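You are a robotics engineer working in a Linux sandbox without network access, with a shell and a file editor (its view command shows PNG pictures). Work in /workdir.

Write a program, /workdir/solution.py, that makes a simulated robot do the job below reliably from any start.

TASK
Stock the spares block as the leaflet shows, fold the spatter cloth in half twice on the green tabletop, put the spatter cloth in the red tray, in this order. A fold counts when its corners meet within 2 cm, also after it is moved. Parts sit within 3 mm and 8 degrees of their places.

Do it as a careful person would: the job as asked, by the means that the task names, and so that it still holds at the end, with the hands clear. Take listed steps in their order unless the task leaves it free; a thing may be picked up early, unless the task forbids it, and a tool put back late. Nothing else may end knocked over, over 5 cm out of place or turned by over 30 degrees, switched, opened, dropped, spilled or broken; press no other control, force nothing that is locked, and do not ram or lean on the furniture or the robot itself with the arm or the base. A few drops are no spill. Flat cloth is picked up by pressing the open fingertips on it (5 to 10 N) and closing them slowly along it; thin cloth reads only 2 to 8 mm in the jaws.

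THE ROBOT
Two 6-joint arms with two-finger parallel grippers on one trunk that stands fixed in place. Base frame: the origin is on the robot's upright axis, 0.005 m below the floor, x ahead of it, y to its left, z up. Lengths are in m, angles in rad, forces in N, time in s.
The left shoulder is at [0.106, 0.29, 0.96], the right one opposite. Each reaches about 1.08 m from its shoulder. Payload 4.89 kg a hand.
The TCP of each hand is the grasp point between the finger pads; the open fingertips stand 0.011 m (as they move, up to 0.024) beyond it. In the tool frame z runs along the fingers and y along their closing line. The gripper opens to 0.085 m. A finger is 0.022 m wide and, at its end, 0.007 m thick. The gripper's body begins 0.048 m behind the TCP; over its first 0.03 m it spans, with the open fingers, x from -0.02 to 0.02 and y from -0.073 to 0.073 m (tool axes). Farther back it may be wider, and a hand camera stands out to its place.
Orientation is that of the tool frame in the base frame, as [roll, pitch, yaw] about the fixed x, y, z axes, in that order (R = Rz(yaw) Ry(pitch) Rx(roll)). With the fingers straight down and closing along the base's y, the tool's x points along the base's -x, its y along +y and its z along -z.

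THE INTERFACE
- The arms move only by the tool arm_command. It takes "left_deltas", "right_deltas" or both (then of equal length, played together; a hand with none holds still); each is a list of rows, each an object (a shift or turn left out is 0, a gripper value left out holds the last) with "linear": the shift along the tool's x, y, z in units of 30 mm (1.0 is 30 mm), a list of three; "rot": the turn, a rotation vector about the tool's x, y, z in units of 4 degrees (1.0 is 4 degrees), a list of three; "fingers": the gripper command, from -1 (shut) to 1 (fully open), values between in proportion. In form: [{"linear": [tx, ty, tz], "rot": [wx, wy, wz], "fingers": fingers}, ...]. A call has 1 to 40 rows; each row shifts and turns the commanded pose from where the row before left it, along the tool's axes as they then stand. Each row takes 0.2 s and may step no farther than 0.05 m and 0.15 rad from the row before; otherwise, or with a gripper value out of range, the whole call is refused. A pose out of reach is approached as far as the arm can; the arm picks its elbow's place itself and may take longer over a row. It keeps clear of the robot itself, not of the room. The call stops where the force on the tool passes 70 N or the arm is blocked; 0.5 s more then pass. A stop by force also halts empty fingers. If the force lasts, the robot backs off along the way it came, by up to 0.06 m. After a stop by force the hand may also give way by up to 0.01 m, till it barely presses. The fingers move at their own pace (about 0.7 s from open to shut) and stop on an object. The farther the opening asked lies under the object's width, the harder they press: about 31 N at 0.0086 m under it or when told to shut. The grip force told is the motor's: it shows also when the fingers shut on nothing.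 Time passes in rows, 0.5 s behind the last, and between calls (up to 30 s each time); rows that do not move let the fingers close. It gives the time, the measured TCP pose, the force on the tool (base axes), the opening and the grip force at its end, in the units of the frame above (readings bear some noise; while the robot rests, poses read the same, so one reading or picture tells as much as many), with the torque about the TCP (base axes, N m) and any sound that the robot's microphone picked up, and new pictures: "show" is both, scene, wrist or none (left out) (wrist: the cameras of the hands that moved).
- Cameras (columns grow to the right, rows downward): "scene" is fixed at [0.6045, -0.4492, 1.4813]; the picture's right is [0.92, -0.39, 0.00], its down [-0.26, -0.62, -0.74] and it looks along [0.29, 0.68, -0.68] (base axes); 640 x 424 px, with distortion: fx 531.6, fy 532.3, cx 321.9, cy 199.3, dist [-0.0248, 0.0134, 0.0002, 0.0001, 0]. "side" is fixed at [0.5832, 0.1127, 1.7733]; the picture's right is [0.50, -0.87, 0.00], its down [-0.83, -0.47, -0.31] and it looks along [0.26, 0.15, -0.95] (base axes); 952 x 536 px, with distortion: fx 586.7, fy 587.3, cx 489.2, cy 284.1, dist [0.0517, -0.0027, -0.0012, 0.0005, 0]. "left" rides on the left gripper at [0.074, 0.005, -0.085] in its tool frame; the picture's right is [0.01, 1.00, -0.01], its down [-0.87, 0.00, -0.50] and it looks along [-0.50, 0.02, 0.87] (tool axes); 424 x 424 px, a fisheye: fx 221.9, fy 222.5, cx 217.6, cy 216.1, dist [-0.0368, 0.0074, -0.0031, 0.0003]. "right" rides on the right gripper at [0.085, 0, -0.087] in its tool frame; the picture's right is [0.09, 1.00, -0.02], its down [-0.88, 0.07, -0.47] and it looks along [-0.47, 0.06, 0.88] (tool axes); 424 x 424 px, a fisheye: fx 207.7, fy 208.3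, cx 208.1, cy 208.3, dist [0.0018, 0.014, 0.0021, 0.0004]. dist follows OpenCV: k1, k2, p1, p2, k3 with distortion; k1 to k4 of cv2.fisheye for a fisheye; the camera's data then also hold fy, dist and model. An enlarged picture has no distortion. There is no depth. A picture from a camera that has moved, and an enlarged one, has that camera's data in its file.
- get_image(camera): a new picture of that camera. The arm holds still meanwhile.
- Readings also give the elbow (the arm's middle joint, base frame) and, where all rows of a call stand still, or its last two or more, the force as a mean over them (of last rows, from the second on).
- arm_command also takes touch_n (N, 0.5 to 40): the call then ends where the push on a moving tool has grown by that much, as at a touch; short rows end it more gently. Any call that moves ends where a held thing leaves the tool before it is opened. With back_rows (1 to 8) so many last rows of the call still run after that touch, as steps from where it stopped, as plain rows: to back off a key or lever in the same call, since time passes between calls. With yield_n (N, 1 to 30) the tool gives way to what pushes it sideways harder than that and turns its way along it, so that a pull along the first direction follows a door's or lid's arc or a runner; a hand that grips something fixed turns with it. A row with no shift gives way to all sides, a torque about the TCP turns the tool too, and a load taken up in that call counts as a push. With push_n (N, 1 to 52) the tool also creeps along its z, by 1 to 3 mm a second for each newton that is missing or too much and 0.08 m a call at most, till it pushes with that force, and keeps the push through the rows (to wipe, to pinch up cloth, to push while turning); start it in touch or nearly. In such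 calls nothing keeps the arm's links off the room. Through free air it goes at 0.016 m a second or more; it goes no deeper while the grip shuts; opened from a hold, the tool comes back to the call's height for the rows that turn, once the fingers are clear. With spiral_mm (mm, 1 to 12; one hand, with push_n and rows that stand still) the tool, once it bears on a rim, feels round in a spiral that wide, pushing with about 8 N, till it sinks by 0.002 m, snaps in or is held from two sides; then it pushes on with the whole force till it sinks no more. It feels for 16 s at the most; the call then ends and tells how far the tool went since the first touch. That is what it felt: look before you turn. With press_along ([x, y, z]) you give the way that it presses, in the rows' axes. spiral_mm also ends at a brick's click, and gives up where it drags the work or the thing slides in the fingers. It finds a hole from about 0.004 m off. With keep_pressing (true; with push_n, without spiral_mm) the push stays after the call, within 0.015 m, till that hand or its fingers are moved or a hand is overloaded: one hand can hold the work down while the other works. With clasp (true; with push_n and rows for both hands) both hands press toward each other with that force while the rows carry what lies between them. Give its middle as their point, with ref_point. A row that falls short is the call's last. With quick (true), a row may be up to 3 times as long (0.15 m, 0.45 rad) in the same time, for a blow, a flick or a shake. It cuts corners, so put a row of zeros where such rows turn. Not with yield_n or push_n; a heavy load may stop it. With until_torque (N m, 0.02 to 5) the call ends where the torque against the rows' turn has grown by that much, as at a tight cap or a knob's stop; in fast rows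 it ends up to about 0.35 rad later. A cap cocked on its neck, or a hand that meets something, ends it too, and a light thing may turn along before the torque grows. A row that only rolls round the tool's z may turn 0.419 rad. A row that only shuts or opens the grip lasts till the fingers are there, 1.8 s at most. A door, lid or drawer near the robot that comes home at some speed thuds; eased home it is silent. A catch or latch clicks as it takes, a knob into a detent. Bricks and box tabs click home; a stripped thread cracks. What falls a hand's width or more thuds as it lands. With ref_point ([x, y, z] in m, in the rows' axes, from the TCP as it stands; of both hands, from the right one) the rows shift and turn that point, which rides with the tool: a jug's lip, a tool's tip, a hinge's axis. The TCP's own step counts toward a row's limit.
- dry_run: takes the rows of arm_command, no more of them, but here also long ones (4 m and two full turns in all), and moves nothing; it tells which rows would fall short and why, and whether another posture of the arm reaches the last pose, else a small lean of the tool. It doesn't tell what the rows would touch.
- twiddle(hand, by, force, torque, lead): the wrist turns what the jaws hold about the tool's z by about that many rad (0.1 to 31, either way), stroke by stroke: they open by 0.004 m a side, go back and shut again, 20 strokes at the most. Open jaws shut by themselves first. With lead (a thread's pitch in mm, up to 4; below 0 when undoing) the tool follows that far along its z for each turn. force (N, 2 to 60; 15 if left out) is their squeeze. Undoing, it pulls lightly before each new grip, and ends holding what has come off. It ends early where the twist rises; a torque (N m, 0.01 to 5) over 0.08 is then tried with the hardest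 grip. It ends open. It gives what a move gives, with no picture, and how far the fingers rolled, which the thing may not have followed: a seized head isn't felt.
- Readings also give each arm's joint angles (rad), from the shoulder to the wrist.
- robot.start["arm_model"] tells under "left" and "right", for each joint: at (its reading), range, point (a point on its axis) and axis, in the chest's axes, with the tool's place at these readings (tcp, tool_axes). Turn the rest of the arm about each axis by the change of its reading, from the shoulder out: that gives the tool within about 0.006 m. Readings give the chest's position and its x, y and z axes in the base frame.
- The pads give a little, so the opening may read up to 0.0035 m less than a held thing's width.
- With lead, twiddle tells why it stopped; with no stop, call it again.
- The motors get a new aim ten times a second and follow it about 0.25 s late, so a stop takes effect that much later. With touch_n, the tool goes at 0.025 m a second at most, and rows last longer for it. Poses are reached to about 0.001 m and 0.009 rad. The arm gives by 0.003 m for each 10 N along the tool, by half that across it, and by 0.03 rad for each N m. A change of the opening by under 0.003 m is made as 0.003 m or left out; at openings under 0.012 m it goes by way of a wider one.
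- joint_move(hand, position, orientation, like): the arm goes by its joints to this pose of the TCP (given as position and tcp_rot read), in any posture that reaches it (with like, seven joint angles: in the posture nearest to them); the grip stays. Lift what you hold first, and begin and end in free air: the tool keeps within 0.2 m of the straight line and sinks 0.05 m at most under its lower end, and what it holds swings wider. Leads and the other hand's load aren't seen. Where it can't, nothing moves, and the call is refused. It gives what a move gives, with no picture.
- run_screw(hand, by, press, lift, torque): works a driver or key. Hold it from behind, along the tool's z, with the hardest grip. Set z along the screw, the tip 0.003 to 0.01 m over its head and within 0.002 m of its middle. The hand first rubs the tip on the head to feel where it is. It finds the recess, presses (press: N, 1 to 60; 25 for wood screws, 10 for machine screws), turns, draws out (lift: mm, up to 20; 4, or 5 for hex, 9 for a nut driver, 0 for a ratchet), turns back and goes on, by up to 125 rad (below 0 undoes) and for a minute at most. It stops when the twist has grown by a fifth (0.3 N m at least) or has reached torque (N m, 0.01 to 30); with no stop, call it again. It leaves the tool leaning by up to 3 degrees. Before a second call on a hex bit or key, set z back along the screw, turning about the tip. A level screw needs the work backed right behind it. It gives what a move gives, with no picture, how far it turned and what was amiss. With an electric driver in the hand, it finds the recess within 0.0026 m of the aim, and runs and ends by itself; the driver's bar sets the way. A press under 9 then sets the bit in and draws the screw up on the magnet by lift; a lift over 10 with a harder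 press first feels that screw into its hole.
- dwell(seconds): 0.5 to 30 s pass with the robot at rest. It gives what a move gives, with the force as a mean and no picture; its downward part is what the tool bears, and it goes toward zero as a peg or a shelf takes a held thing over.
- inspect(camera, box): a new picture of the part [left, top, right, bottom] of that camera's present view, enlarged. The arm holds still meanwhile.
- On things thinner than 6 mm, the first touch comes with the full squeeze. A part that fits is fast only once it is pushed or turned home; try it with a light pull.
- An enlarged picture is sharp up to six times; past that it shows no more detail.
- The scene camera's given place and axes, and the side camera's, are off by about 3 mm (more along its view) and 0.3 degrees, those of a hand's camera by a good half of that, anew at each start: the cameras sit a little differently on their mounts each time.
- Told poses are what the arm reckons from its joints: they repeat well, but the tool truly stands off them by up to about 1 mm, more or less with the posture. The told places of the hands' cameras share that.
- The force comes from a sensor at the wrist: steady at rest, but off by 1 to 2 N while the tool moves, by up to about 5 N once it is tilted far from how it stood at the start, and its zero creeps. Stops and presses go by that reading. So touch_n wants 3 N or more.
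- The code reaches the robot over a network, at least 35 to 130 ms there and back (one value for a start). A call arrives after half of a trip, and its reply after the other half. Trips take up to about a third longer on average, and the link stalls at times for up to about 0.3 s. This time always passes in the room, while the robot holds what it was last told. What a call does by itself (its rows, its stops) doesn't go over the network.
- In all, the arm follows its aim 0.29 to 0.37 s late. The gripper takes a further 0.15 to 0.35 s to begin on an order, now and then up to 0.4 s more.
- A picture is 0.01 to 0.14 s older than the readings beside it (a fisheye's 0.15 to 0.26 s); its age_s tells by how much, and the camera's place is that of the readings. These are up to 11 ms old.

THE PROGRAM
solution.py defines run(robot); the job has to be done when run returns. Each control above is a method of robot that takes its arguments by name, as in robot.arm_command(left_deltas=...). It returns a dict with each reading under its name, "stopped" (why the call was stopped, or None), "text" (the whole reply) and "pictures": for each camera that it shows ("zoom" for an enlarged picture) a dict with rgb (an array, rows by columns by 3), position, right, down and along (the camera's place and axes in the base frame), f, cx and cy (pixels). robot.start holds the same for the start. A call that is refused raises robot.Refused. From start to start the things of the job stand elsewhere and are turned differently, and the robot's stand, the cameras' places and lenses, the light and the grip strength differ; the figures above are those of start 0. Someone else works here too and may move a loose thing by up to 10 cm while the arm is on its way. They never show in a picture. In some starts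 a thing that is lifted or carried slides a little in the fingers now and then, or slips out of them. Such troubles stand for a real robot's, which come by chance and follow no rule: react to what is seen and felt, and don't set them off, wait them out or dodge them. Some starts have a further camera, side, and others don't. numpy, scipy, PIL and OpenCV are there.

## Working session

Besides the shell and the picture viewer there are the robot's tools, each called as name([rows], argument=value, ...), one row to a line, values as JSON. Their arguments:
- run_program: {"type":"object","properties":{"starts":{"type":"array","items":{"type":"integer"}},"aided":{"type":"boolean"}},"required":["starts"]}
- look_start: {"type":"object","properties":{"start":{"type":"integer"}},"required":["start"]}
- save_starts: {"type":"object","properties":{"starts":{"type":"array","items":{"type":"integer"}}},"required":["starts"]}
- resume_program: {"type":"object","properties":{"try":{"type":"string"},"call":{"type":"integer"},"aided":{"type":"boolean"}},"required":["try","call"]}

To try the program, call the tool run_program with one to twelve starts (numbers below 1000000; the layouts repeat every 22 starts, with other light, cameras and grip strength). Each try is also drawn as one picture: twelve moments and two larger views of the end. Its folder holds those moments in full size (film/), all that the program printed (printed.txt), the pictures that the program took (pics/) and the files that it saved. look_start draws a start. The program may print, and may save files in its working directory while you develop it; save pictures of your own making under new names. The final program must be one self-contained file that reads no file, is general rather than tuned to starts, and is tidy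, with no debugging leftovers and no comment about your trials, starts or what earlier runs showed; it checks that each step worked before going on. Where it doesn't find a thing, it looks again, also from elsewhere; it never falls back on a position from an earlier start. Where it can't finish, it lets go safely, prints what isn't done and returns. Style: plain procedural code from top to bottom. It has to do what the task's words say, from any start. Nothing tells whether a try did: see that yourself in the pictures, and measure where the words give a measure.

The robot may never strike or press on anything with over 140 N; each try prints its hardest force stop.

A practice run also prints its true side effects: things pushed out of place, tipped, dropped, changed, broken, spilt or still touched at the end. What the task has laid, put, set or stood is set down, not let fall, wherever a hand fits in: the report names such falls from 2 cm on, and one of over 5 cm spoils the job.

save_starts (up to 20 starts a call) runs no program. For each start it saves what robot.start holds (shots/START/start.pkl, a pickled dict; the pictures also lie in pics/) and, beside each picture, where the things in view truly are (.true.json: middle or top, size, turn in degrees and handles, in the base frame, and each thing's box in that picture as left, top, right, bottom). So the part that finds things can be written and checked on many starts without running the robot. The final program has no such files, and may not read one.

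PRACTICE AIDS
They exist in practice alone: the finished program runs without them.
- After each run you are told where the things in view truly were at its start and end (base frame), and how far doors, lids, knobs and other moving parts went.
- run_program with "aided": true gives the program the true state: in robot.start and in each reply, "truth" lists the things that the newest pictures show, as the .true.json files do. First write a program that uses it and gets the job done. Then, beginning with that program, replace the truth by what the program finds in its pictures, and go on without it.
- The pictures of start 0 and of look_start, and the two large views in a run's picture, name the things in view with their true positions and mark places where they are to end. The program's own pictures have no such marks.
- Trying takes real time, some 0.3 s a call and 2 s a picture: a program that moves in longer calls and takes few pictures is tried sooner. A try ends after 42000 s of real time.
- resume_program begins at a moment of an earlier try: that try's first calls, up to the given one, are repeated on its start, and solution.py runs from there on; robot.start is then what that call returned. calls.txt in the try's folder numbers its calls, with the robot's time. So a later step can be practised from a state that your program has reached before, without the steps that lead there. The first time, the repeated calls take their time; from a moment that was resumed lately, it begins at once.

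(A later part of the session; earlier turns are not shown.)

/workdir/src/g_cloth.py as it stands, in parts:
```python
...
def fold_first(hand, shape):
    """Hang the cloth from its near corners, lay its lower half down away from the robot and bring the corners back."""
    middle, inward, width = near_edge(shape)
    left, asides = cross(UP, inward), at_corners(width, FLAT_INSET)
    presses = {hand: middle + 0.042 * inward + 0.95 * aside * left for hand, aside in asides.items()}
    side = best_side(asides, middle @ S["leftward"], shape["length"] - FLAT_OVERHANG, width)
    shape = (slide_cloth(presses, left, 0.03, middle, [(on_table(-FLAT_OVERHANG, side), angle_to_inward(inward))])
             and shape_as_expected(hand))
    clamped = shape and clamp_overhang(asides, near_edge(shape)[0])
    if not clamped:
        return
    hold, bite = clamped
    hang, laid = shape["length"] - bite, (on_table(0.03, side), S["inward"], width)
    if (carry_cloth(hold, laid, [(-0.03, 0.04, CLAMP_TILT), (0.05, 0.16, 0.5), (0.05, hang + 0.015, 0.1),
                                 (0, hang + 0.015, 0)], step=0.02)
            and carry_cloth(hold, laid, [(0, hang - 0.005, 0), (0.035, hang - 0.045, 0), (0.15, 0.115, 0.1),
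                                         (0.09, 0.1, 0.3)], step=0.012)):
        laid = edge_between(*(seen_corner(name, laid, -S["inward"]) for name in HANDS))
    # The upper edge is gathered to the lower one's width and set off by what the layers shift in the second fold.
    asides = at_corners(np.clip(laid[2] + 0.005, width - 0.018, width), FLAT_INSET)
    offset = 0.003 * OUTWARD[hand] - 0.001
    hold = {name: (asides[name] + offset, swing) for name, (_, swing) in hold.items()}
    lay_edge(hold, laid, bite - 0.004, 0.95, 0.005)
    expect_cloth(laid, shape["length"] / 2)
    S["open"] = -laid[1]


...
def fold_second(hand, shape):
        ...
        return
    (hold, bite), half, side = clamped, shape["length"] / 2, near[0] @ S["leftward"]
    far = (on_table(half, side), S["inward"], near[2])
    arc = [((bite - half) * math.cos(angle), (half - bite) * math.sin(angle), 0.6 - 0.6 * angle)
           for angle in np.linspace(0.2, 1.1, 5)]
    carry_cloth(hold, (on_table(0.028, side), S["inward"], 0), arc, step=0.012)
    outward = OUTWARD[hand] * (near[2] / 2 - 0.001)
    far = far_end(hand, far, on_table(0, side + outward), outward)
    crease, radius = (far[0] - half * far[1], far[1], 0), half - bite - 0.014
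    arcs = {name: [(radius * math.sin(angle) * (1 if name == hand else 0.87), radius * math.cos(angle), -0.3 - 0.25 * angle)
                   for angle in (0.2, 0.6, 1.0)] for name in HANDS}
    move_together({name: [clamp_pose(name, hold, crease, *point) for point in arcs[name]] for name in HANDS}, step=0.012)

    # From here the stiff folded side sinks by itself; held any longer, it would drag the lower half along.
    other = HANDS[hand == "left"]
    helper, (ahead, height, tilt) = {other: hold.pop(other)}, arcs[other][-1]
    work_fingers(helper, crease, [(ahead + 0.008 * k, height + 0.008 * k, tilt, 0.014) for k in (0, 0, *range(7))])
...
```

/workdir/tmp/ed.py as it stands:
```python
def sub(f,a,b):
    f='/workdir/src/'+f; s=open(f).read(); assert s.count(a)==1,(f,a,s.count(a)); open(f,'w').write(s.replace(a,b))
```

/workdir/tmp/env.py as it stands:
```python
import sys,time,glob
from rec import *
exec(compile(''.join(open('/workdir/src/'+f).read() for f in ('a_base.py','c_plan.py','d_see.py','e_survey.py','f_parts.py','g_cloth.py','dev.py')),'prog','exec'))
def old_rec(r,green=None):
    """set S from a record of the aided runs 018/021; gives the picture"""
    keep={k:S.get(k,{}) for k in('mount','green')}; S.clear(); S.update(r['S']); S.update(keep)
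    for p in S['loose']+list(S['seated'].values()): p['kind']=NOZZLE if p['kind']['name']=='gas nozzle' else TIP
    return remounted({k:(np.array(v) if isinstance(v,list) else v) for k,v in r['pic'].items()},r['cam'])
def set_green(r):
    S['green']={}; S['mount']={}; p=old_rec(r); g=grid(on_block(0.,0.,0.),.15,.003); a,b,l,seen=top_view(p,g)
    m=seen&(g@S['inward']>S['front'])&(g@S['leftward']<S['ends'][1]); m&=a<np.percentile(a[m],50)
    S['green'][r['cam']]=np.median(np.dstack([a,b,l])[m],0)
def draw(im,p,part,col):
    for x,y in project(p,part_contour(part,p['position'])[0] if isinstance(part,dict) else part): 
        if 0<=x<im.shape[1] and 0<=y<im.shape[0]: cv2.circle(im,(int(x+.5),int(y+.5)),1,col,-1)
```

```bash
cd /workdir && cat src/a_base.py src/h_run.py && cat mk && ls src tmp | head -120
```

```text
import math

import cv2
import numpy as np
from scipy import ndimage
from scipy.optimize import least_squares
from scipy.spatial.transform import Rotation

UP = np.array([0.0, 0.0, 1.0])
HANDS = ("left", "right")
FULL_OPENING = 0.085
TRUNK_FRONT, TRUNK_TOP = 0.155, 0.8
USUAL_TABLE_HEIGHT = 0.75

# What the program knows at the moment: the robot, its last readings and what it has seen.
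S = {}


# ---------------------------------------------------------------- geometry

def unit(v):
    v = np.asarray(v, float)
    return v / max(np.linalg.norm(v), 1e-12)


def cross(a, b):
    return np.array([a[1] * b[2] - a[2] * b[1], a[2] * b[0] - a[0] * b[2], a[0] * b[1] - a[1] * b[0]])


def heading(angle):
    return np.array([math.cos(angle), math.sin(angle), 0.0])


def bearing(direction):
    return math.atan2(direction[1], direction[0])


def at_height(point, z):
    return np.array([point[0], point[1], z])


def turn(axis, angle):
    return Rotation.from_rotvec(unit(axis) * angle).as_matrix()


def tool_frame(along, closing):
    """Orientation with the fingers along one direction and closing along another."""
    z = unit(along)
    y = unit(closing - z * (closing @ z))
    return np.column_stack([cross(y, z), y, z])


# ---------------------------------------------------------------- the arms

def read_arm(start, hand):
    """Link lengths of an arm, from the model that the robot gives."""
    model = start["arm_model"][hand]
    point, axis = np.array(model["point"]), np.array(model["axis"])
    side = axis[1]
    flat = point - np.outer(point @ side, side)
    tcp = np.array(model["tcp"])
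    return {"shoulder": np.array(start["chest position"]) + point[0],
            "upper": np.linalg.norm(flat[3] - flat[1]),
            "fore": np.linalg.norm(flat[4] - flat[3]),
            "offset": (point[5] - point[0]) @ side,
            "wrist": abs((point[6] - point[5]) @ axis[5]),
            "tool": abs((tcp - point[5]) @ axis[6]),
            "bend": model["range"][4],
            "roll": model["range"][6][1]}


def wrist_axes(hand, p, z):
    """The wrist's middle, the normal of the arm's plane and the axis of the fifth joint."""
    arm = S["arm"][hand]
    middle = p - arm["tool"] * z
    d = middle - arm["shoulder"]
    azimuth = math.atan2(d[1], d[0]) - math.asin(arm["offset"] / max(math.hypot(d[0], d[1]), 0.15))
    side = heading(azimuth + math.pi / 2)
    return middle, side, unit(cross(z, side))


def posture(hand, p, R):
    """How much reach is to spare at a pose, the last joint's angle and the places of the wrist joints."""
    arm = S["arm"][hand]
    middle, side, fifth = wrist_axes(hand, p, R[:, 2])
    second = middle - arm["wrist"] * fifth
    first = second - arm["offset"] * side
    spare = arm["upper"] + arm["fore"] - np.linalg.norm(first - arm["shoulder"])
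    roll = math.atan2(fifth @ R[:, 1], -fifth @ R[:, 0])
    return spare, roll, (middle, second, first)


def rolled(hand, p, z, roll):
    """The orientation with the fingers along z and the last joint at the given angle."""
    fifth = wrist_axes(hand, p, z)[2]
    x = -fifth * math.cos(roll) - cross(z, fifth) * math.sin(roll)
    return np.column_stack([x, cross(z, x), z])


def reaches(hand, p, R, margin=0.012):
    """Whether the arm takes a pose inside its joints' ranges, clear of the trunk and of the wrist's singular posture."""
    arm = S["arm"][hand]
    spare, roll, (middle, second, first) = posture(hand, p, R)
    side = (second - first) / arm["offset"]
    if not margin < spare < 0.6 or abs(roll) > arm["roll"] - 0.08 or abs(side @ R[:, 2]) > 0.85:
        return False
    if min(math.hypot(max(x - TRUNK_FRONT, 0), max(z - TRUNK_TOP, 0)) for x, _, z in (middle, second, first)) < 0.073:
        return False
    span = np.linalg.norm(first - arm["shoulder"])
    bend = (math.acos((first - arm["shoulder"])[2] / span)
            + math.acos((arm["fore"] ** 2 + span ** 2 - arm["upper"] ** 2) / (2 * arm["fore"] * span))
            + math.atan2(R[:, 2] @ cross(side, UP), -R[2, 2]))
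    return arm["bend"][0] + 0.1 < bend < arm["bend"][1] - 0.1


def note(reply):
    """Keep the readings of a reply."""
    for hand in HANDS:
        if hand + "_position" in reply:
            S["pose"][hand] = (np.array(reply[hand + "_position"], float),
                               Rotation.from_euler("xyz", reply[hand + "_tcp_rot"]).as_matrix())
            S["width"][hand] = reply[hand + "_width"]
            S["grip"][hand] = reply[hand + "_gripper_force"]
    return reply


def between(hand, a, b, count):
    """Poses from a to b; the last joint turns the way that stays inside its range."""
    (p0, R0), (p1, R1) = a, b
    r0, r1 = posture(hand, p0, R0)[1], posture(hand, p1, R1)[1]
    poses = []
    for t in np.arange(1, count + 1) / count:
        p = p0 + t * (p1 - p0)
        poses.append((p, rolled(hand, p, unit((1 - t) * R0[:, 2] + t * R1[:, 2]), r0 + t * (r1 - r0))))
    return poses


def angle_between(R0, R1):
    return math.acos(np.clip((np.trace(R0.T @ R1) - 1) / 2, -1, 1))


def rows_needed(hand, a, b, step, swing):
    count = max(1, math.ceil(np.linalg.norm(b[0] - a[0]) / step),
                math.ceil(abs(posture(hand, *a)[1] - posture(hand, *b)[1])))
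    while count < 200:
        poses = [a] + between(hand, a, b, count)
        fastest = max(angle_between(u[1], v[1]) for u, v in zip(poses, poses[1:]))
        if fastest <= swing:
            break
        count = math.ceil(count * fastest / swing)
    return count


def rows_through(pose, poses, openings):
    rows = []
    for (p0, R0), (p1, R1) in zip([pose] + poses, poses):
        rows.append({"linear": (R0.T @ (p1 - p0) / 0.03).tolist(),
                     "rot": (Rotation.from_matrix(R0.T @ R1).as_rotvec() / math.radians(4)).tolist()})
    for row, opening in zip(rows, openings):
        row["fingers"] = float(np.clip(2 * opening / FULL_OPENING - 1, -1, 1))
    return rows


def send(paths, openings=(), **options):
    """One call through the poses of each hand. The robot's aim is tracked, or read where it has strayed."""
    deltas = {hand + "_deltas": rows_through(S["aim"][hand], poses, openings) for hand, poses in paths.items()}
    reply = note(S["robot"].arm_command(**deltas, **options))
    for hand, poses in paths.items():
        (p, R), (q, Q) = poses[-1], S["pose"][hand]
        if reply["stopped"] or np.linalg.norm(p - q) > 0.0015:
            p = q
        S["aim"][hand] = (p, Q if angle_between(R, Q) > 0.015 else R)
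    return reply


def move_together(routes, step=0.04, swing=0.13, opening=None, **options):
    """Lead each hand through its waypoints, in step with the other; gives the last reply."""
    legs = {hand: list(zip([S["aim"][hand]] + route, route)) for hand, route in routes.items()}
    paths = {hand: [] for hand in routes}
    for ends in zip(*legs.values()):
        count = max(rows_needed(hand, a, b, step, swing) for hand, (a, b) in zip(legs, ends))
        for hand, (a, b) in zip(legs, ends):
            paths[hand] += between(hand, a, b, count)
    for first in range(0, max(len(poses) for poses in paths.values()), 40):
        reply = send({hand: poses[first:first + 40] for hand, poses in paths.items()},
                     [] if opening is None else [opening], **options)
        if reply["stopped"]:
            break
    return reply


def move(hand, route, **options):
    return move_together({hand: route}, **options)


def arrived(hand, pose, within=0.004):
    p, R = S["pose"][hand]
    return np.linalg.norm(p - pose[0]) < within and angle_between(R, pose[1]) < 0.06


def go(hand, route, **options):
    """Move through free air; whether the hand got there."""
    return not move(hand, route, **options)["stopped"] and arrived(hand, route[-1], 0.008)


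def set_fingers(hand, opening):
    send({hand: [S["aim"][hand]]}, [opening])
    return S["width"][hand]


def begin(robot):
    S.clear()
    S.update(robot=robot, pose={}, width={}, grip={}, mount={}, green={}, loose=[], seated={}, scale=1.0,
             top=USUAL_TABLE_HEIGHT, block=None, cloth=None, taken=None,
             arm={hand: read_arm(robot.start, hand) for hand in HANDS})
    note(robot.start)
    S["aim"] = dict(S["pose"])
    S["cameras"] = {name: remounted(picture, name) for name, picture in robot.start["pictures"].items()}


# ---------------------------------------------------------------- the cameras

def camera_axes(picture):
    return np.column_stack([picture["right"], picture["down"], picture["along"]])


def project(picture, points):
    """Pixels of points of the base frame."""
    c = (np.asarray(points, float) - picture["position"]) @ camera_axes(picture)
    depth = np.maximum(c[..., 2], 1e-3)
    x, y = c[..., 0] / depth, c[..., 1] / depth
    k = picture.get("dist")
    if picture.get("model") == "fisheye":
        r = np.maximum(np.hypot(x, y), 1e-9)
        a = np.arctan(r)
        gain = a * (1 + k[0] * a ** 2 + k[1] * a ** 4 + k[2] * a ** 6 + k[3] * a ** 8) / r
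        x, y = x * gain, y * gain
    elif k is not None:
        rr = np.minimum(x * x + y * y, 2.0)
        gain = 1 + k[0] * rr + k[1] * rr ** 2 + k[4] * rr ** 3
        x, y = (x * gain + 2 * k[2] * x * y + k[3] * (rr + 2 * x * x),
                y * gain + k[2] * (rr + 2 * y * y) + 2 * k[3] * x * y)
    return np.stack([picture["f"] * x + picture["cx"], picture.get("fy", picture["f"]) * y + picture["cy"]], -1)


def remounted(picture, camera):
    """A picture with its camera's name, the pose of the hand that bears it, and the correction of its mount."""
    shift, twist = S["mount"].get(camera, (np.zeros(3), np.zeros(3)))
    axes = camera_axes(picture)
    right, down, along = (axes @ Rotation.from_rotvec(twist).as_matrix()).T
    return dict(picture, position=picture["position"] + axes @ shift, right=right, down=down, along=along,
                camera=camera, hands={hand: (S["pose"][hand], S["width"][hand]) for hand in HANDS})


def look(camera):
    return remounted(S["robot"].get_image(camera=camera)["pictures"][camera], camera)


def present_view(camera):
    """The data of a camera as it stands now."""
    if camera not in S["cameras"]:
        S["cameras"][camera] = look(camera)
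    picture = S["cameras"][camera]
    if camera not in HANDS:
        return picture
    (p0, R0), (p, R) = picture["hands"][camera][0], S["pose"][camera]
    return dict(picture, position=p + R @ R0.T @ (picture["position"] - p0),
                **{key: R @ R0.T @ picture[key] for key in ("right", "down", "along")})


def zoom(camera, point, radius):
    """An enlarged picture of what lies within the radius of a point."""
    view = present_view(camera)
    ray = unit(point - view["position"])
    a = unit(cross(ray, view["down"]))
    b = cross(ray, a)
    pixels = project(view, [point + radius * d for d in (a, -a, b, -b)])
    height, width = view["rgb"].shape[:2]
    low = np.clip(pixels.min(0), 0, [width - 20, height - 20])
    high = np.clip(pixels.max(0), low + 20, [width, height])
    box = [int(round(v)) for v in (*low, *high)]
    return remounted(S["robot"].inspect(camera=camera, box=box)["pictures"]["zoom"], camera)


# ---------------------------------------------------------------- the job

def let_go():
    """Set down whatever a hand still holds, and bring both hands clear of the work."""
    for hand in HANDS:
        if S["width"][hand] > 0.001 and S["grip"][hand] > 8:
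            p, R = S["aim"][hand]
            move(hand, [(at_height(p, S["top"] + 0.03), R)], step=0.005, touch_n=4)
            set_fingers(hand, S["width"][hand] + 0.015)
    go_high({})


def run(robot):
    begin(robot)
    to_do = ["stock the spares block", "fold the spatter cloth twice and put it in the red tray"]
    try:
        stock_block(find_workplace())
        to_do.pop(0)
        fold_and_stow(nearest_hand(S["tray"].mean(0)))
    except (RuntimeError, robot.Refused) as trouble:
        print(f"Stopped: {trouble}. Not done: {'; '.join(to_do)}.")
    let_go()
#!/bin/bash
cd /workdir; cat src/a_base.py src/c_plan.py src/d_see.py src/e_survey.py src/f_parts.py $(ls src/[gh]_*.py 2>/dev/null) src/dev.py $(for x in "$@"; do echo src/$x.py; done) > solution.py && python -c "import solution"
src:
a_base.py
c_plan.py
d_see.py
dev.py
dev2.py
e_survey.py
f_parts.py
g_cloth.py
h_run.py
x1.py
x10.py
x11.py
x12.py
x13.py
x14.py
x15.py
x16.py
x17.py
x18.py
x19.py
x2.py
x20.py
x21.py
x22.py
x23.py
x3.py
x4.py
x5.py
x6.py
x7.py
x8.py
x9.py
xc.py
xf.py
xs.py

tmp:
cols.py
ed.py
env.py
g_cloth_043.py
g_cloth_pin.py
g_cloth_pinch.py
g_cloth_pull.py
g_cloth_turn.py
ims.pkl
kin.py
kin2.py
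kin3.py
lay.py
lay2.py
m.png
m2.png
mont.py
mounts.pkl
plantest.py
q1.py
q2.py
q3.py
r1.py
r10.py
r11.py
r12.py
r13.py
r14.py
r15.py
r16.py
r2.py
r3.py
r4.py
r5.py
r6.py
r7.py
r8.py
r9.py
rec.py
s1.py
s2.py
s2.txt
s3.py
s4.py
s5.py
s6.py
s7.py
state.py
t1.py
t2.py
t3.py
t4.py
t5.py
t6.py
t7.py
tri.py
tri2.py
truth.py
tx.py
```

```bash
cd /workdir && cat src/e_survey.py src/f_parts.py
```

```text
# ---------------------------------------------------------------- looking the work over

def require(condition, trouble):
    if not condition:
        raise RuntimeError(trouble)


def nearest_hand(point):
    return min(HANDS, key=lambda hand: np.linalg.norm(point - S["arm"][hand]["shoulder"]))


def view_pose(hand, point, distance, roll=0.0):
    """Fingers toward a point from a distance, leaning no more than the reach asks."""
    outward = point - S["arm"][hand]["shoulder"]
    for tilt in np.arange(0, 1.0, 0.05):
        z = lean(outward, tilt)
        pose = point - distance * z, rolled(hand, point - distance * z, z, roll)
        if reaches(hand, *pose):
            break
    return pose


def rest_pose(hand, azimuth=0.0):
    p = at_height(S["arm"][hand]["shoulder"] + 0.4 * heading(azimuth), S["top"] + 0.38)
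    return p, tool_frame(-UP, heading(azimuth + math.pi / 2))


def go_high(poses):
    """Bring hands up and then across to poses high above the table; a hand without a pose goes to rest."""
    routes = {}
    for hand in HANDS:
        (p, R), goal = S["aim"][hand], poses.get(hand, rest_pose(hand))
        if not arrived(hand, goal, 0.03):
            z = max(p[2], goal[0][2])
            while z > p[2] and not reaches(hand, at_height(p, z), R):
                z -= 0.02
            routes[hand] = [(at_height(p, max(z, p[2])), R), goal]
    if routes:
        move_together(routes)


def locate_tray(pictures):
    sightings = [find_tray(picture, np.array([0.7, 0.0]), 1.0) for picture in pictures]
    S["tray"] = max(sightings, key=lambda sighting: sighting[0])[1]
    return S["tray"] is not None


def find_workplace():
    """Find the red tray, looking round if need be, and from there the table."""
    found = locate_tray(S["cameras"].values())
    for azimuth in (0.0, 0.7, -0.7, None):
        for nearer in (0.18, 0.3) if found else ():
            middle = S["tray"].mean(0)
            hand = nearest_hand(middle)
            spot = middle - nearer * unit(at_height(middle - S["arm"][hand]["shoulder"], 0))
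            go_high({hand: view_pose(hand, spot, 0.36)})
            picture = look(hand)
            S["green"] = {}
            measure_green(picture, middle)
            if find_table(picture) and depth_behind_edge(middle) > 0.05:
                return hand
        require(azimuth is not None, "the red tray on the green tabletop was not found")
        go_high({hand: rest_pose(hand, azimuth) for hand in HANDS})
        S["green"] = {}
        found = locate_tray([look(camera) for camera in S["cameras"]])


def overlook(hand, attempt=0):
    """From high above, note where the table's edge, the tray, the cloth and the block are; whether all were seen."""
    side, roll = ((-0.04, 0.0), (-0.14, 0.6), (0.04, -0.6))[attempt % 3]
    spot = on_table(0.14, S["tray"].mean(0) @ S["leftward"] + side)
    go_high({hand: view_pose(hand, spot, 0.34, roll)})
    picture = look(hand)
    measure_green(picture, spot)
    find_table(picture)
    area, corners = find_tray(picture, S["tray"].mean(0), 0.35)
    if area > 0.02:
        S["tray"] = corners
    cloth = cloth_points(picture, spot, 0.7, 0.003)
    if cloth is not None:
        S["cloth"] = hull(cloth)
    for place in find_block(picture, spot):
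        close = zoom(hand, at_height(place, S["top"] + BLOCK_HEIGHT), 0.12)
        if search_block(close, [place], 0.0 if S["mount"] else 0.06):
            for kind in KINDS:
                for index in range(4):
                    check_seat(close, kind, index)
            return S["cloth"] is not None
    return False


def find_work(hand):
    require(any(overlook(hand, attempt) for attempt in range(3)), "the spares block or the cloth was not found")


def missing(kind):
    return [index for index in range(4) if (kind["name"], index) not in S["seated"]]


def gather_parts(hand):
    """From the high view, search round the block till all loose parts are seen clearly or nothing is left to search."""
    block, outline, found = on_block(0.0, 0.0, 0.0), block_outline(), []
    for depth, side in ((0.14, 0.0), (0.14, -0.19), (0.36, -0.19), (0.36, 0.02), (0.14, -0.42), (0.14, 0.16)):
        centre = on_table(depth, min(block @ S["leftward"], S["ends"][1] - 0.12) + side)
        picture = zoom(hand, centre, 0.17)
        found += [part for part in find_parts(picture, centre, 0.2, S["top"]) if depth_in(outline, part["foot"]) < 0]
        if depth_in(outline, centre) > -0.1:
            found += [part for part in find_parts(picture, block, 0.11, S["top"] + BLOCK_HEIGHT * S["scale"])
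                      if depth_in(outline, along_part(part, 0.022)) > 0]
        S["loose"] = []
        for part in sorted(found, key=lambda part: -part["support"]):
            waist = along_part(part, 0.022)
            if (depth_behind_edge(waist) > -0.005 and waist @ S["leftward"] < S["ends"][1] + 0.12
                    and sum(other["kind"] is part["kind"] for other in S["loose"]) < len(missing(part["kind"]))
                    and all(np.linalg.norm(cross(along_part(other, 0.022) - waist, unit(picture["position"] - waist)))
                            > 0.009 for other in S["loose"])):
                S["loose"].append(part)
        if sum(part["support"] > 0.45 for part in S["loose"]) + len(S["seated"]) == 8:
            break


def looks_bare(hand, point):
    red, blue, _, seen = top_view(zoom(hand, point, 0.045), grid(point, 0.014, 0.001))
    return np.mean(seen & (red - blue > 0.25)) < 0.03


def touch_table(hand):
    """The table's height as the fingertips feel it at a free place."""
    block = on_block(0.0, 0.0, 0.0)
    for _, point in free_places(None, block) + free_places(None, block, (0.1, 0.14, 0.18, 0.22)):
        p, R = tip_pose(point, view_pose(hand, point, fingertip(0))[1], 0)
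        if (pose_cost(hand, (p, R), 0, obstacles(point)) < 1.5 and looks_bare(hand, point)
                and go(hand, route_to(hand, raised((p, R), 0.05)), opening=0)):
            touched = move(hand, [raised((p, R), -0.014)], step=0.002, touch_n=4)["stopped"]
            error = (S["pose"][hand][0] - p)[2]
            move(hand, [raised((p, R), 0.09)])
            if touched and error < 0.006:
                return S["top"] + error
    raise RuntimeError("the tabletop could not be felt")


def solve_sightings(sightings, top, doubt):
    """The block's middle, its scale and the errors of the camera's mount that best suit sightings of the block."""
    rows = [np.diag([0, 0, 1 / doubt, 0] + [1 / 0.002] * 3 + [1 / 0.003] * 3)]
    values = [rows[0][2] * top]
    for picture, middle, scale in sightings:
        ray, axes = middle - picture["position"], camera_axes(picture)
        rows.append(np.column_stack([np.eye(3), -ray / scale, -axes, -np.cross(axes.T, ray).T]) / 0.0003)
        values.append(picture["position"] / 0.0003)
    rows, values = np.vstack(rows), np.concatenate(values)
    solution = np.linalg.lstsq(rows, values, rcond=None)[0]
    return solution, np.abs(rows @ solution - values).max()


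def sight_block(hand):
    """Sightings (picture, middle, scale) of the block from all round that agree with each other, or None."""
    sightings = []
    for distance, roll in ((0.24, -1.4), (0.13, -1.4), (0.13, 0.0), (0.13, 1.4)):
        middle = on_block(0.0, 0.0, 0.03)
        move(hand, [view_pose(hand, middle, distance, roll)])
        picture = zoom(hand, middle, 0.1)
        if not (update_block(picture, (0.006, 0.006, 0.02, 0.04), 0.5)
                or search_block(picture, find_block(picture, middle), 0.06)):
            return None
        sightings.append((picture, on_block(0.0, 0.0, 0.0), S["scale"]))
        solution, misfit = solve_sightings(sightings, S["top"], 0.03)
        if misfit > 6:
            return None
        S.update(block=(*solution[:2], S["block"][2]), top=solution[2], scale=solution[3])
    return sightings


def calibrate(hand):
    """Measure the table's height, the block's scale and how the hand's camera sits on its mount."""
    for _ in range(3):
        sightings = sight_block(hand)
        find_work(hand)
        if sightings:
            break
    require(sightings, "the spares block could not be measured")
    S["mount"][hand] = np.split(solve_sightings(sightings, S["top"], 0.03)[0][4:], 2)
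    gather_parts(hand)
    top = touch_table(hand)
    solution = solve_sightings(sightings, top, 0.0005)[0]
    S["mount"][hand] = np.split(solution[4:], 2)
    for part in S["loose"]:
        part["foot"] = part["foot"] + (top - S["top"]) * UP
    S.update(top=top, scale=solution[3])


def survey(hand, attempt):
    """Look the work over anew; gives the hand that is nearest to the block."""
    if not overlook(hand, attempt):
        find_work(hand)
    if hand != nearest_hand(on_block(0.0, 0.0, 0.0)):
        hand = nearest_hand(on_block(0.0, 0.0, 0.0))
        find_work(hand)
    if hand in S["mount"]:
        gather_parts(hand)
    else:
        calibrate(hand)
    return hand


# ---------------------------------------------------------------- stocking the block

def holding(hand):
    return S["width"][hand] > 0.005


def look_at_part(hand, part):
    """Measure a part from close by; whether it is still about where it was."""
    middle = along_part(part, 0.024)
    picture = zoom(hand, middle, 0.045)
    seen = [refit_part(picture, part)]
    if seen[0]["support"] < 0.48:
        level = part["foot"][2] - (0 if standing(part) else part["kind"]["rest"] * S["scale"])
        seen += [other for other in find_parts(picture, middle, 0.06, level)
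                 if other["kind"] is part["kind"] and np.linalg.norm(along_part(other, 0.024) - middle) < 0.018]
    best = max(seen, key=lambda other: other["support"])
    if best["support"] > LEAST_SUPPORT:
        part.update(best)
    return best["support"] > LEAST_SUPPORT


def take(hand, part, closing, tilt):
    """Grip a part; gives how it sits in the hand, or None."""
    pose, opening = grip_pose(part, closing, tilt), opening_for(part, closing)
    if not go(hand, route_to(hand, raised(pose, 0.036 if abs(tilt) < 1 else 0.02)), opening=opening):
        return None
    level = 0.0
    if abs(tilt) < 1:
        move(hand, [pose], step=0.005, touch_n=4)
    elif move(hand, [raised(pose, -0.005)], step=0.002, touch_n=4)["stopped"]:
        level = (S["pose"][hand][0] - pose[0])[2] + 0.002
        move(hand, [raised(pose, level - 0.001)])
    if not arrived(hand, pose, 0.007):
        return None
    if set_fingers(hand, 0) < 0.009 * S["scale"]:
        set_fingers(hand, opening)
        return None
    S["taken"] = (S["aim"][hand], opening)
    return in_hand(part, raised(S["pose"][hand], -level))


def set_down(hand, pose, opening):
    """Lower what the hand holds to a pose, let go and lift the hand; whether it got there with the part."""
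    if not (go(hand, route_to(hand, raised(pose, 0.028))) and holding(hand)):
        return False
    move(hand, [raised(pose, -0.0005)], step=0.003, touch_n=3)
    set_fingers(hand, opening)
    S["taken"] = None
    return go(hand, [raised(pose, 0.06)])


def put_back(hand):
    """Return a held part to where it was taken, and leave the fingers open."""
    if S["taken"] and holding(hand):
        set_down(hand, *S["taken"])
    require(not (S["taken"] and holding(hand)), "a part could not be put back")
    S["taken"] = None


def hover_over_seat(hand, kind, held, index):
    """Carry a part over its seat and measure the block from there; gives the pose that stands it there, or None."""
    for _ in range(3):
        seat = seats(kind)[index]
        seating = best_seating(hand, kind, held, seat)
        if not seating:
            return None
        above = raised(standing_pose(held, seat, seating[1]), 0.044 if kind is NOZZLE else 0.032)
        if not (go(hand, route_to(hand, above)) and holding(hand)):
            return None
        if update_block(zoom(hand, seat + 0.01 * UP, 0.075), (0.002, 0.002, 0.02, 0), 0.34, seat):
            return standing_pose(held, seats(kind)[index], seating[1])
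        find_work(hand)
    return None


def insert(hand, kind, pose):
    """Lower a held part onto its peg or into its hole, feeling for it if it meets the rim; whether it went on."""
    start, end, enough = (0.034, 0.0005, 0.014) if kind is NOZZLE else (0.009, -0.008, -0.005)
    if not go(hand, [raised(pose, start)]):
        return False
    for step, force in ((0.004 if kind is NOZZLE else 0.002, 3), (0.0012, 8)):
        move(hand, [raised(pose, end)], step=step, touch_n=force)
        if S["pose"][hand][0][2] < pose[0][2] + enough:
            return True
    for radius in (4, 9):
        before = S["pose"][hand][0][2]
        send({hand: [S["aim"][hand]] * 2}, push_n=8, spiral_mm=radius, press_along=(-UP @ pose[1]).tolist())
        if S["pose"][hand][0][2] < before - 0.005:
            return True
    return False


def seat_part(hand, part, index):
    """Take one part to its seat, by way of the table's edge if it has to be gripped anew; whether it sits."""
    kind, seat = part["kind"], seats(part["kind"])[index]
    for _, closing, tilt in grips(hand, part, (0, 0.25, 0.5, 0.7))[:1]:
        plan = seating_grip(hand, part, seat) if standing(part) else staging(hand, part, seat)
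        closing, tilt = plan[1:3] if plan else (closing, tilt)
        go(hand, route_to(hand, raised(grip_pose(part, closing, tilt), 0.06)), opening=opening_for(part, closing))
    for regrips in range(4):
        if not look_at_part(hand, part):
            return False
        grip = seating_grip(hand, part, seat)
        if grip and (regrips or standing(part) or grip[0] < 3):
            break
        plan = staging(hand, part, seat)
        if grip and not plan:
            break
        if not (plan and regrips < 3 and take(hand, part, *plan[1:3])
                and set_down(hand, laying_pose(part, S["aim"][hand], plan[3]), opening_for(part, plan[1]))):
            return False
        part.update(plan[3])
    held = take(hand, part, *grip[1:])
    S["loose"] = [other for other in S["loose"] if other is not part]
    pose = held and hover_over_seat(hand, kind, held, index)
    if not (pose and insert(hand, kind, pose)):
        return False
    set_fingers(hand, S["width"][hand] + 0.009)
    S["taken"] = None
    move(hand, [(at_height(S["aim"][hand][0], pose[0][2] + 0.06), pose[1])], step=0.02)
    picture = zoom(hand, seat + 0.02 * UP, 0.08)
    update_block(picture, (0.0012, 0.0012, 0.015, 0), 0.3, seat)
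    return check_seat(picture, kind, index)


def stock_block(hand):
    """The nozzles onto the pegs, then the contact tips into the holes, the farthest seat first."""
    hand, setbacks, fruitless = survey(hand, 0), 0, 0
    while kind := next((kind for kind in KINDS if missing(kind)), None):
        index = max(missing(kind), key=lambda i: np.linalg.norm(seats(kind)[i] - S["arm"][hand]["shoulder"]))
        part = next_part(hand, kind)
        worked = part is not None and seat_part(hand, part, index)
        setbacks, fruitless = setbacks + (not worked), 0 if worked else fruitless + 1
        if not worked or len(S["seated"]) == 8:
            put_back(hand)
            require(setbacks < 16 and fruitless < 6, f"a {kind['name']} could not be {'seated' if part else 'found'}")
            hand = survey(hand, max(fruitless - 1, 0))
```

```bash
cd /workdir/tmp && cat s4.py r14.py; cat ../src/dev2.py ../src/xf.py; python s4.py ../runs/064_*
```

```text
# fold 2 error budget (depth, outward)
exec(open('/workdir/tmp/env.py').read())
import re,ast
for d in sys.argv[1:]:
    L=open(d+'/log.txt').read().splitlines()
    R=[r for r in recs(d)]
    P_=[r for r in R if "fold_second" in r["tags"] and "peek" in r["tags"]]
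    if not P_: continue
    cl=[l for l in L if ' clamp ' in l and 'None' not in l and int(l.split()[0])<P_[-1]["n"]]
    bite=float(re.search(r"'(0\.\d+)'\)",cl[-1]).group(1))*1000
    l=[l for l in L if 'seen_corner' in l][-1]; h=l.split()[1]; seen=np.array(ast.literal_eval(re.search(r"(\[.*?\])",l).group(1)))
    E=next(r for r in R if r["n"]>P_[-1]["n"] and "see_cloth" in r["tags"]); A=[r for r in R if "seen_corner" in r["tags"]][-1]
    def C(r,key="own_corners"):
        S.update(P_[-1]["S"]); c=np.array([t for t in r["truth"] if t["name"]=="spatter cloth"][0][key]); return np.c_[depth_behind_edge(c),c@S["leftward"],c[:,2]-S["top"]]*1000
    Tn,Bn,Tf,Bf=(0,3,1,2) if h=="right" else (1,2,0,3)
    a,b,e=C(A),C(P_[-1]),C(E); q,Rr=S["pose"][h]; t=q+lower_fingertip(Rr,0); tt=np.array([depth_behind_edge(t),t@S["leftward"],t[2]-S["top"]])*1000
    sg=np.array([1,OUTWARD[h]]); f=lambda v:"%3d,%3d"%tuple(np.round(v[:2]*sg))
    Rh=P_[1]["S"]["pose"]["left" if h=="right" else "right"][1]
    print(d[-3:]+f' {h[0]} b{bite:.0f} t{math.atan2(Rr[:,2]@S["inward"],-Rr[2,2]):.2f}/{math.atan2(Rh[:,2]@S["inward"],-Rh[2,2]):.2f} rel seen: Tf {f(a[Tf][:2]-seen)} Bf {f(a[Bf][:2]-seen)} moved {f(e[Tf]-a[Tf])} tip {f(tt[:2]-seen)} held Tn {f(b[Tn]-tt)} z{b[Tn][2]-tt[2]:.0f} END Tn {f(e[Tn]-e[Tf])} Bn {f(e[Bn]-e[Tf])}')
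# r14.py dirs: true corner offsets (depth, side) after each stage
exec(open('/workdir/tmp/env.py').read())
for d in sys.argv[1:]:
    o=[];last=None
    for r in recs(d):
        t=[t for t in r["truth"] if t["name"]=="spatter cloth"]
        if "see_cloth" not in r["tags"] or not t: continue
        S.update(r["S"]); C=np.array(t[0]["own_corners"])
        if last is not None and np.abs(C-last).max()<0.003: continue
        last=C; D=np.linalg.norm(C[:,None]-C,axis=2)*1000
        f=lambda v:"%d,%d"%(round(v@S["inward"]*1000),round(v@S["leftward"]*1000))
        if D[0,3]>150: continue
        if D.max()>150: o.append(f"F1 {f(C[0]-C[3])} {f(C[1]-C[2])}" if not o else f"{D[0,3]:.0f}/{D[1,2]:.0f}")
        else:
            top=[0,3] if r["cam"]=="right" else [1,2]; bot=[1,2] if r["cam"]=="right" else [0,3]
            o.append(("" if any("F2" in x for x in o) else f"F2 {f(C[top].mean(0)-C[bot].mean(0))} max ")+f"{D.max():.0f}")
    print(d.split('/')[-1],r["cam"][0],' | '.join(o),'open',t and t[0]["lies_open"],open(d+'/printed.txt').read().strip()[:150])
    for l in open(d+'/log.txt'):
        if any(k in l for k in('STOP','SOUND','LOST','-> None','-> False')) and ' go (' not in l and 'hover_over' not in l: print('     ',l.strip()[:110])

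def gaps():
    t = [t for t in last_truth() if t["name"] == "spatter cloth"]
    if not t or "own_corners" not in t[0]: return ""
    C = np.array(t[0]["own_corners"]); D = np.linalg.norm(C[:, None] - C, axis=2) * 1000
    return f" GAP {D[0, 3]:.0f} {D[1, 2]:.0f} max {D.max():.0f}"
def st(): return cloth_truth() + gaps() + f" w {S['width']['left'] * 1000:.1f} {S['width']['right'] * 1000:.1f} g {S['grip']['left']:.0f} {S['grip']['right']:.0f}"
_le = seen_corner
def seen_corner(h, e, f):
    r = _le(h, e, f); P("  seen_corner", h, rel(r), cloth_truth()); return r
PEEK = [0]
def peek(hold):
    c = np.mean([S["pose"][h][0] for h in hold], 0)
    zoom("scene", c * [1, 1, 0.5] + [0, 0, S["top"] / 2] + 0.03 * S["inward"], 0.2); P("  peek", S["robot"].n, st())
_cc = carry_cloth
def carry_cloth(hold, edge, path, **k):
    was = holding_cloth(hold) and "opening" not in k
    r = _cc(hold, edge, path, **k)
    err = max(np.linalg.norm(S["pose"][h][0] - clamp_pose(h, hold, edge, *path[-1])[0]) for h in hold)
    if err > 0.003: P("  SHORT", S["robot"].n, round(err * 1000), short(path[-1]))
    if was and not r: P("  LOST")
    if was and (PEEK[0] or not r): peek(hold)
    return r
_wf = work_fingers
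def work_fingers(hold, edge, path):
    if len(path) == 9 and path[0][3] == 0.014 and PEEK[0]: peek(HANDS)
    _wf(hold, edge, path)
_co = clamp_overhang
def clamp_overhang(asides, middle):
    r = _co(asides, middle); P(S["robot"].n, "clamp", rel(middle), "->", r and (short(list(r[0].values())[0]), short(r[1])), st()); return r
trace("see_cloth", after=lambda: cloth_truth() + gaps())
trace("slide_cloth", "see_tray", "shape_as_expected", only_bad=True)
def start(robot):
    begin(Spy(robot))
    S["robot"].get_image(camera="scene"); true_world(last_truth()); S["loose"] = []
    S["seated"] = {(k["name"], i): seated_part(k, i) for k in KINDS for i in range(4)}
    return nearest_hand(S["tray"].mean(0))

trace("seat_part", "overlook", "sight_block", "look_at_part", "take", "set_down", "hover_over_seat", "insert", "go", "update_block", "staging", only_bad=True)
trace("survey", after=lambda: world()[:200])
_run = run
def run(robot): PEEK[0] = 1; _run(Spy(robot))
130 r b16 t-0.80/0.23 rel seen: Tf   0,  3 Bf  -7,  2 moved   6, -3 tip -24,-21 held Tn  15, 20 z9 END Tn  -8,  5 Bn -10,  5
146 r b20 t-0.79/0.23 rel seen: Tf   1,  2 Bf  -4, -5 moved   4, -2 tip -29,-22 held Tn  18, 20 z12 END Tn  -9,  2 Bn -13, -1
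153 r b16 t-0.78/0.32 rel seen: Tf   1,  2 Bf  -4, -3 moved   2,  1 tip -22,-23 held Tn  15, 22 z10 END Tn   2, -5 Bn  -4, -8
154 l b17 t-0.64/-0.57 rel seen: Tf   2, -3 Bf  -9,  0 moved   5, -3 tip -25,-23 held Tn  13, 22 z10 END Tn -17, 15 Bn -18, 11
163 r b17 t-0.78/0.23 rel seen: Tf   0,  2 Bf  -5, -1 moved   5, -2 tip -24,-22 held Tn  16, 21 z11 END Tn  -9, 10 Bn -11,  6
164 r b20 t-0.78/0.17 rel seen: Tf   1,  3 Bf  -4,  1 moved   2, -1 tip -28,-22 held Tn  20, 16 z16 END Tn  -5, -4 Bn -11, -4
```

```bash
cd /workdir && cat src/xc.py && cd tmp && python - <<'E'
from ed import sub
sub('g_cloth.py',"half - bite - 0.014","half - bite - 0.01")
sub('g_cloth.py',"bite - 0.004, 0.95","bite - 0.003, 0.95")
E
cd .. && ./mk dev2 xc; cat tmp/s2.py
```

```text
def run(robot):
    PEEK[0] = 1
    try: fold_and_stow(start(robot))
    except RuntimeError as e: print("FAILED", e)
    let_go()
# fold 1 release stats
exec(open('/workdir/tmp/env.py').read())
import re,ast
for d in sys.argv[1:]:
    L=open(d+'/log.txt').read().splitlines()
    cl=[l for l in L if ' clamp ' in l and 'None' not in l]
    if not cl: continue
    bite=float(re.search(r"'(0\.\d+)'\)",cl[0]).group(1))*1000
    R=[r for r in recs(d)]
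    P_=[r for r in R if "fold_first" in r["tags"] and "peek" in r["tags"]]
    E=next(r for r in R if r["n"]>P_[-1]["n"] and "see_cloth" in r["tags"])
    B=next(r for r in R if "fold_first" in r["tags"] and "see_cloth" in r["tags"])
    def C(r,key="own_corners"):
        S.update(P_[-1]["S"]); c=np.array([t for t in r["truth"] if t["name"]=="spatter cloth"][0][key]); return np.c_[depth_behind_edge(c),c@S["leftward"],c[:,2]-S["top"]]*1000
    b,e=C(P_[-1]),C(E); fl=C(B); Ls=(np.linalg.norm(fl[0]-fl[3]),np.linalg.norm(fl[1]-fl[2]))
    o=d[-12:]+f' b{bite:.0f}'
    for (h,top,bot),Lh in zip((("left",0,3),("right",1,2)),Ls):
        q,Rr=S["pose"][h]; t=q+lower_fingertip(Rr,0); tt=np.array([depth_behind_edge(t),t@S["leftward"],t[2]-S["top"]])*1000
        sg=np.array([1,OUTWARD[h]]); f=lambda v:"%3d,%3d"%tuple(np.round(v[:2]*sg))
        def crease(r):
            O=C(r,"corners"); O=O[O[:,0]>100]; return O[np.argmax(O[:,1]*OUTWARD[h]),0]
        o+=f" |{h[0]} t{math.atan2(Rr[:,2]@S['inward'],-Rr[2,2]):.2f} z{tt[2]:.0f} cz{b[top][2]:.0f} bot {b[bot][0]:.0f} cr {crease(P_[-1])-b[bot][0]-Lh/2:3.0f} {crease(E)-e[bot][0]-Lh/2:3.0f} tip {tt[0]-b[bot][0]:.0f} end-tip {e[top][0]-tt[0]:.0f} E {f(e[top]-e[bot])}"
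    print(o)
```

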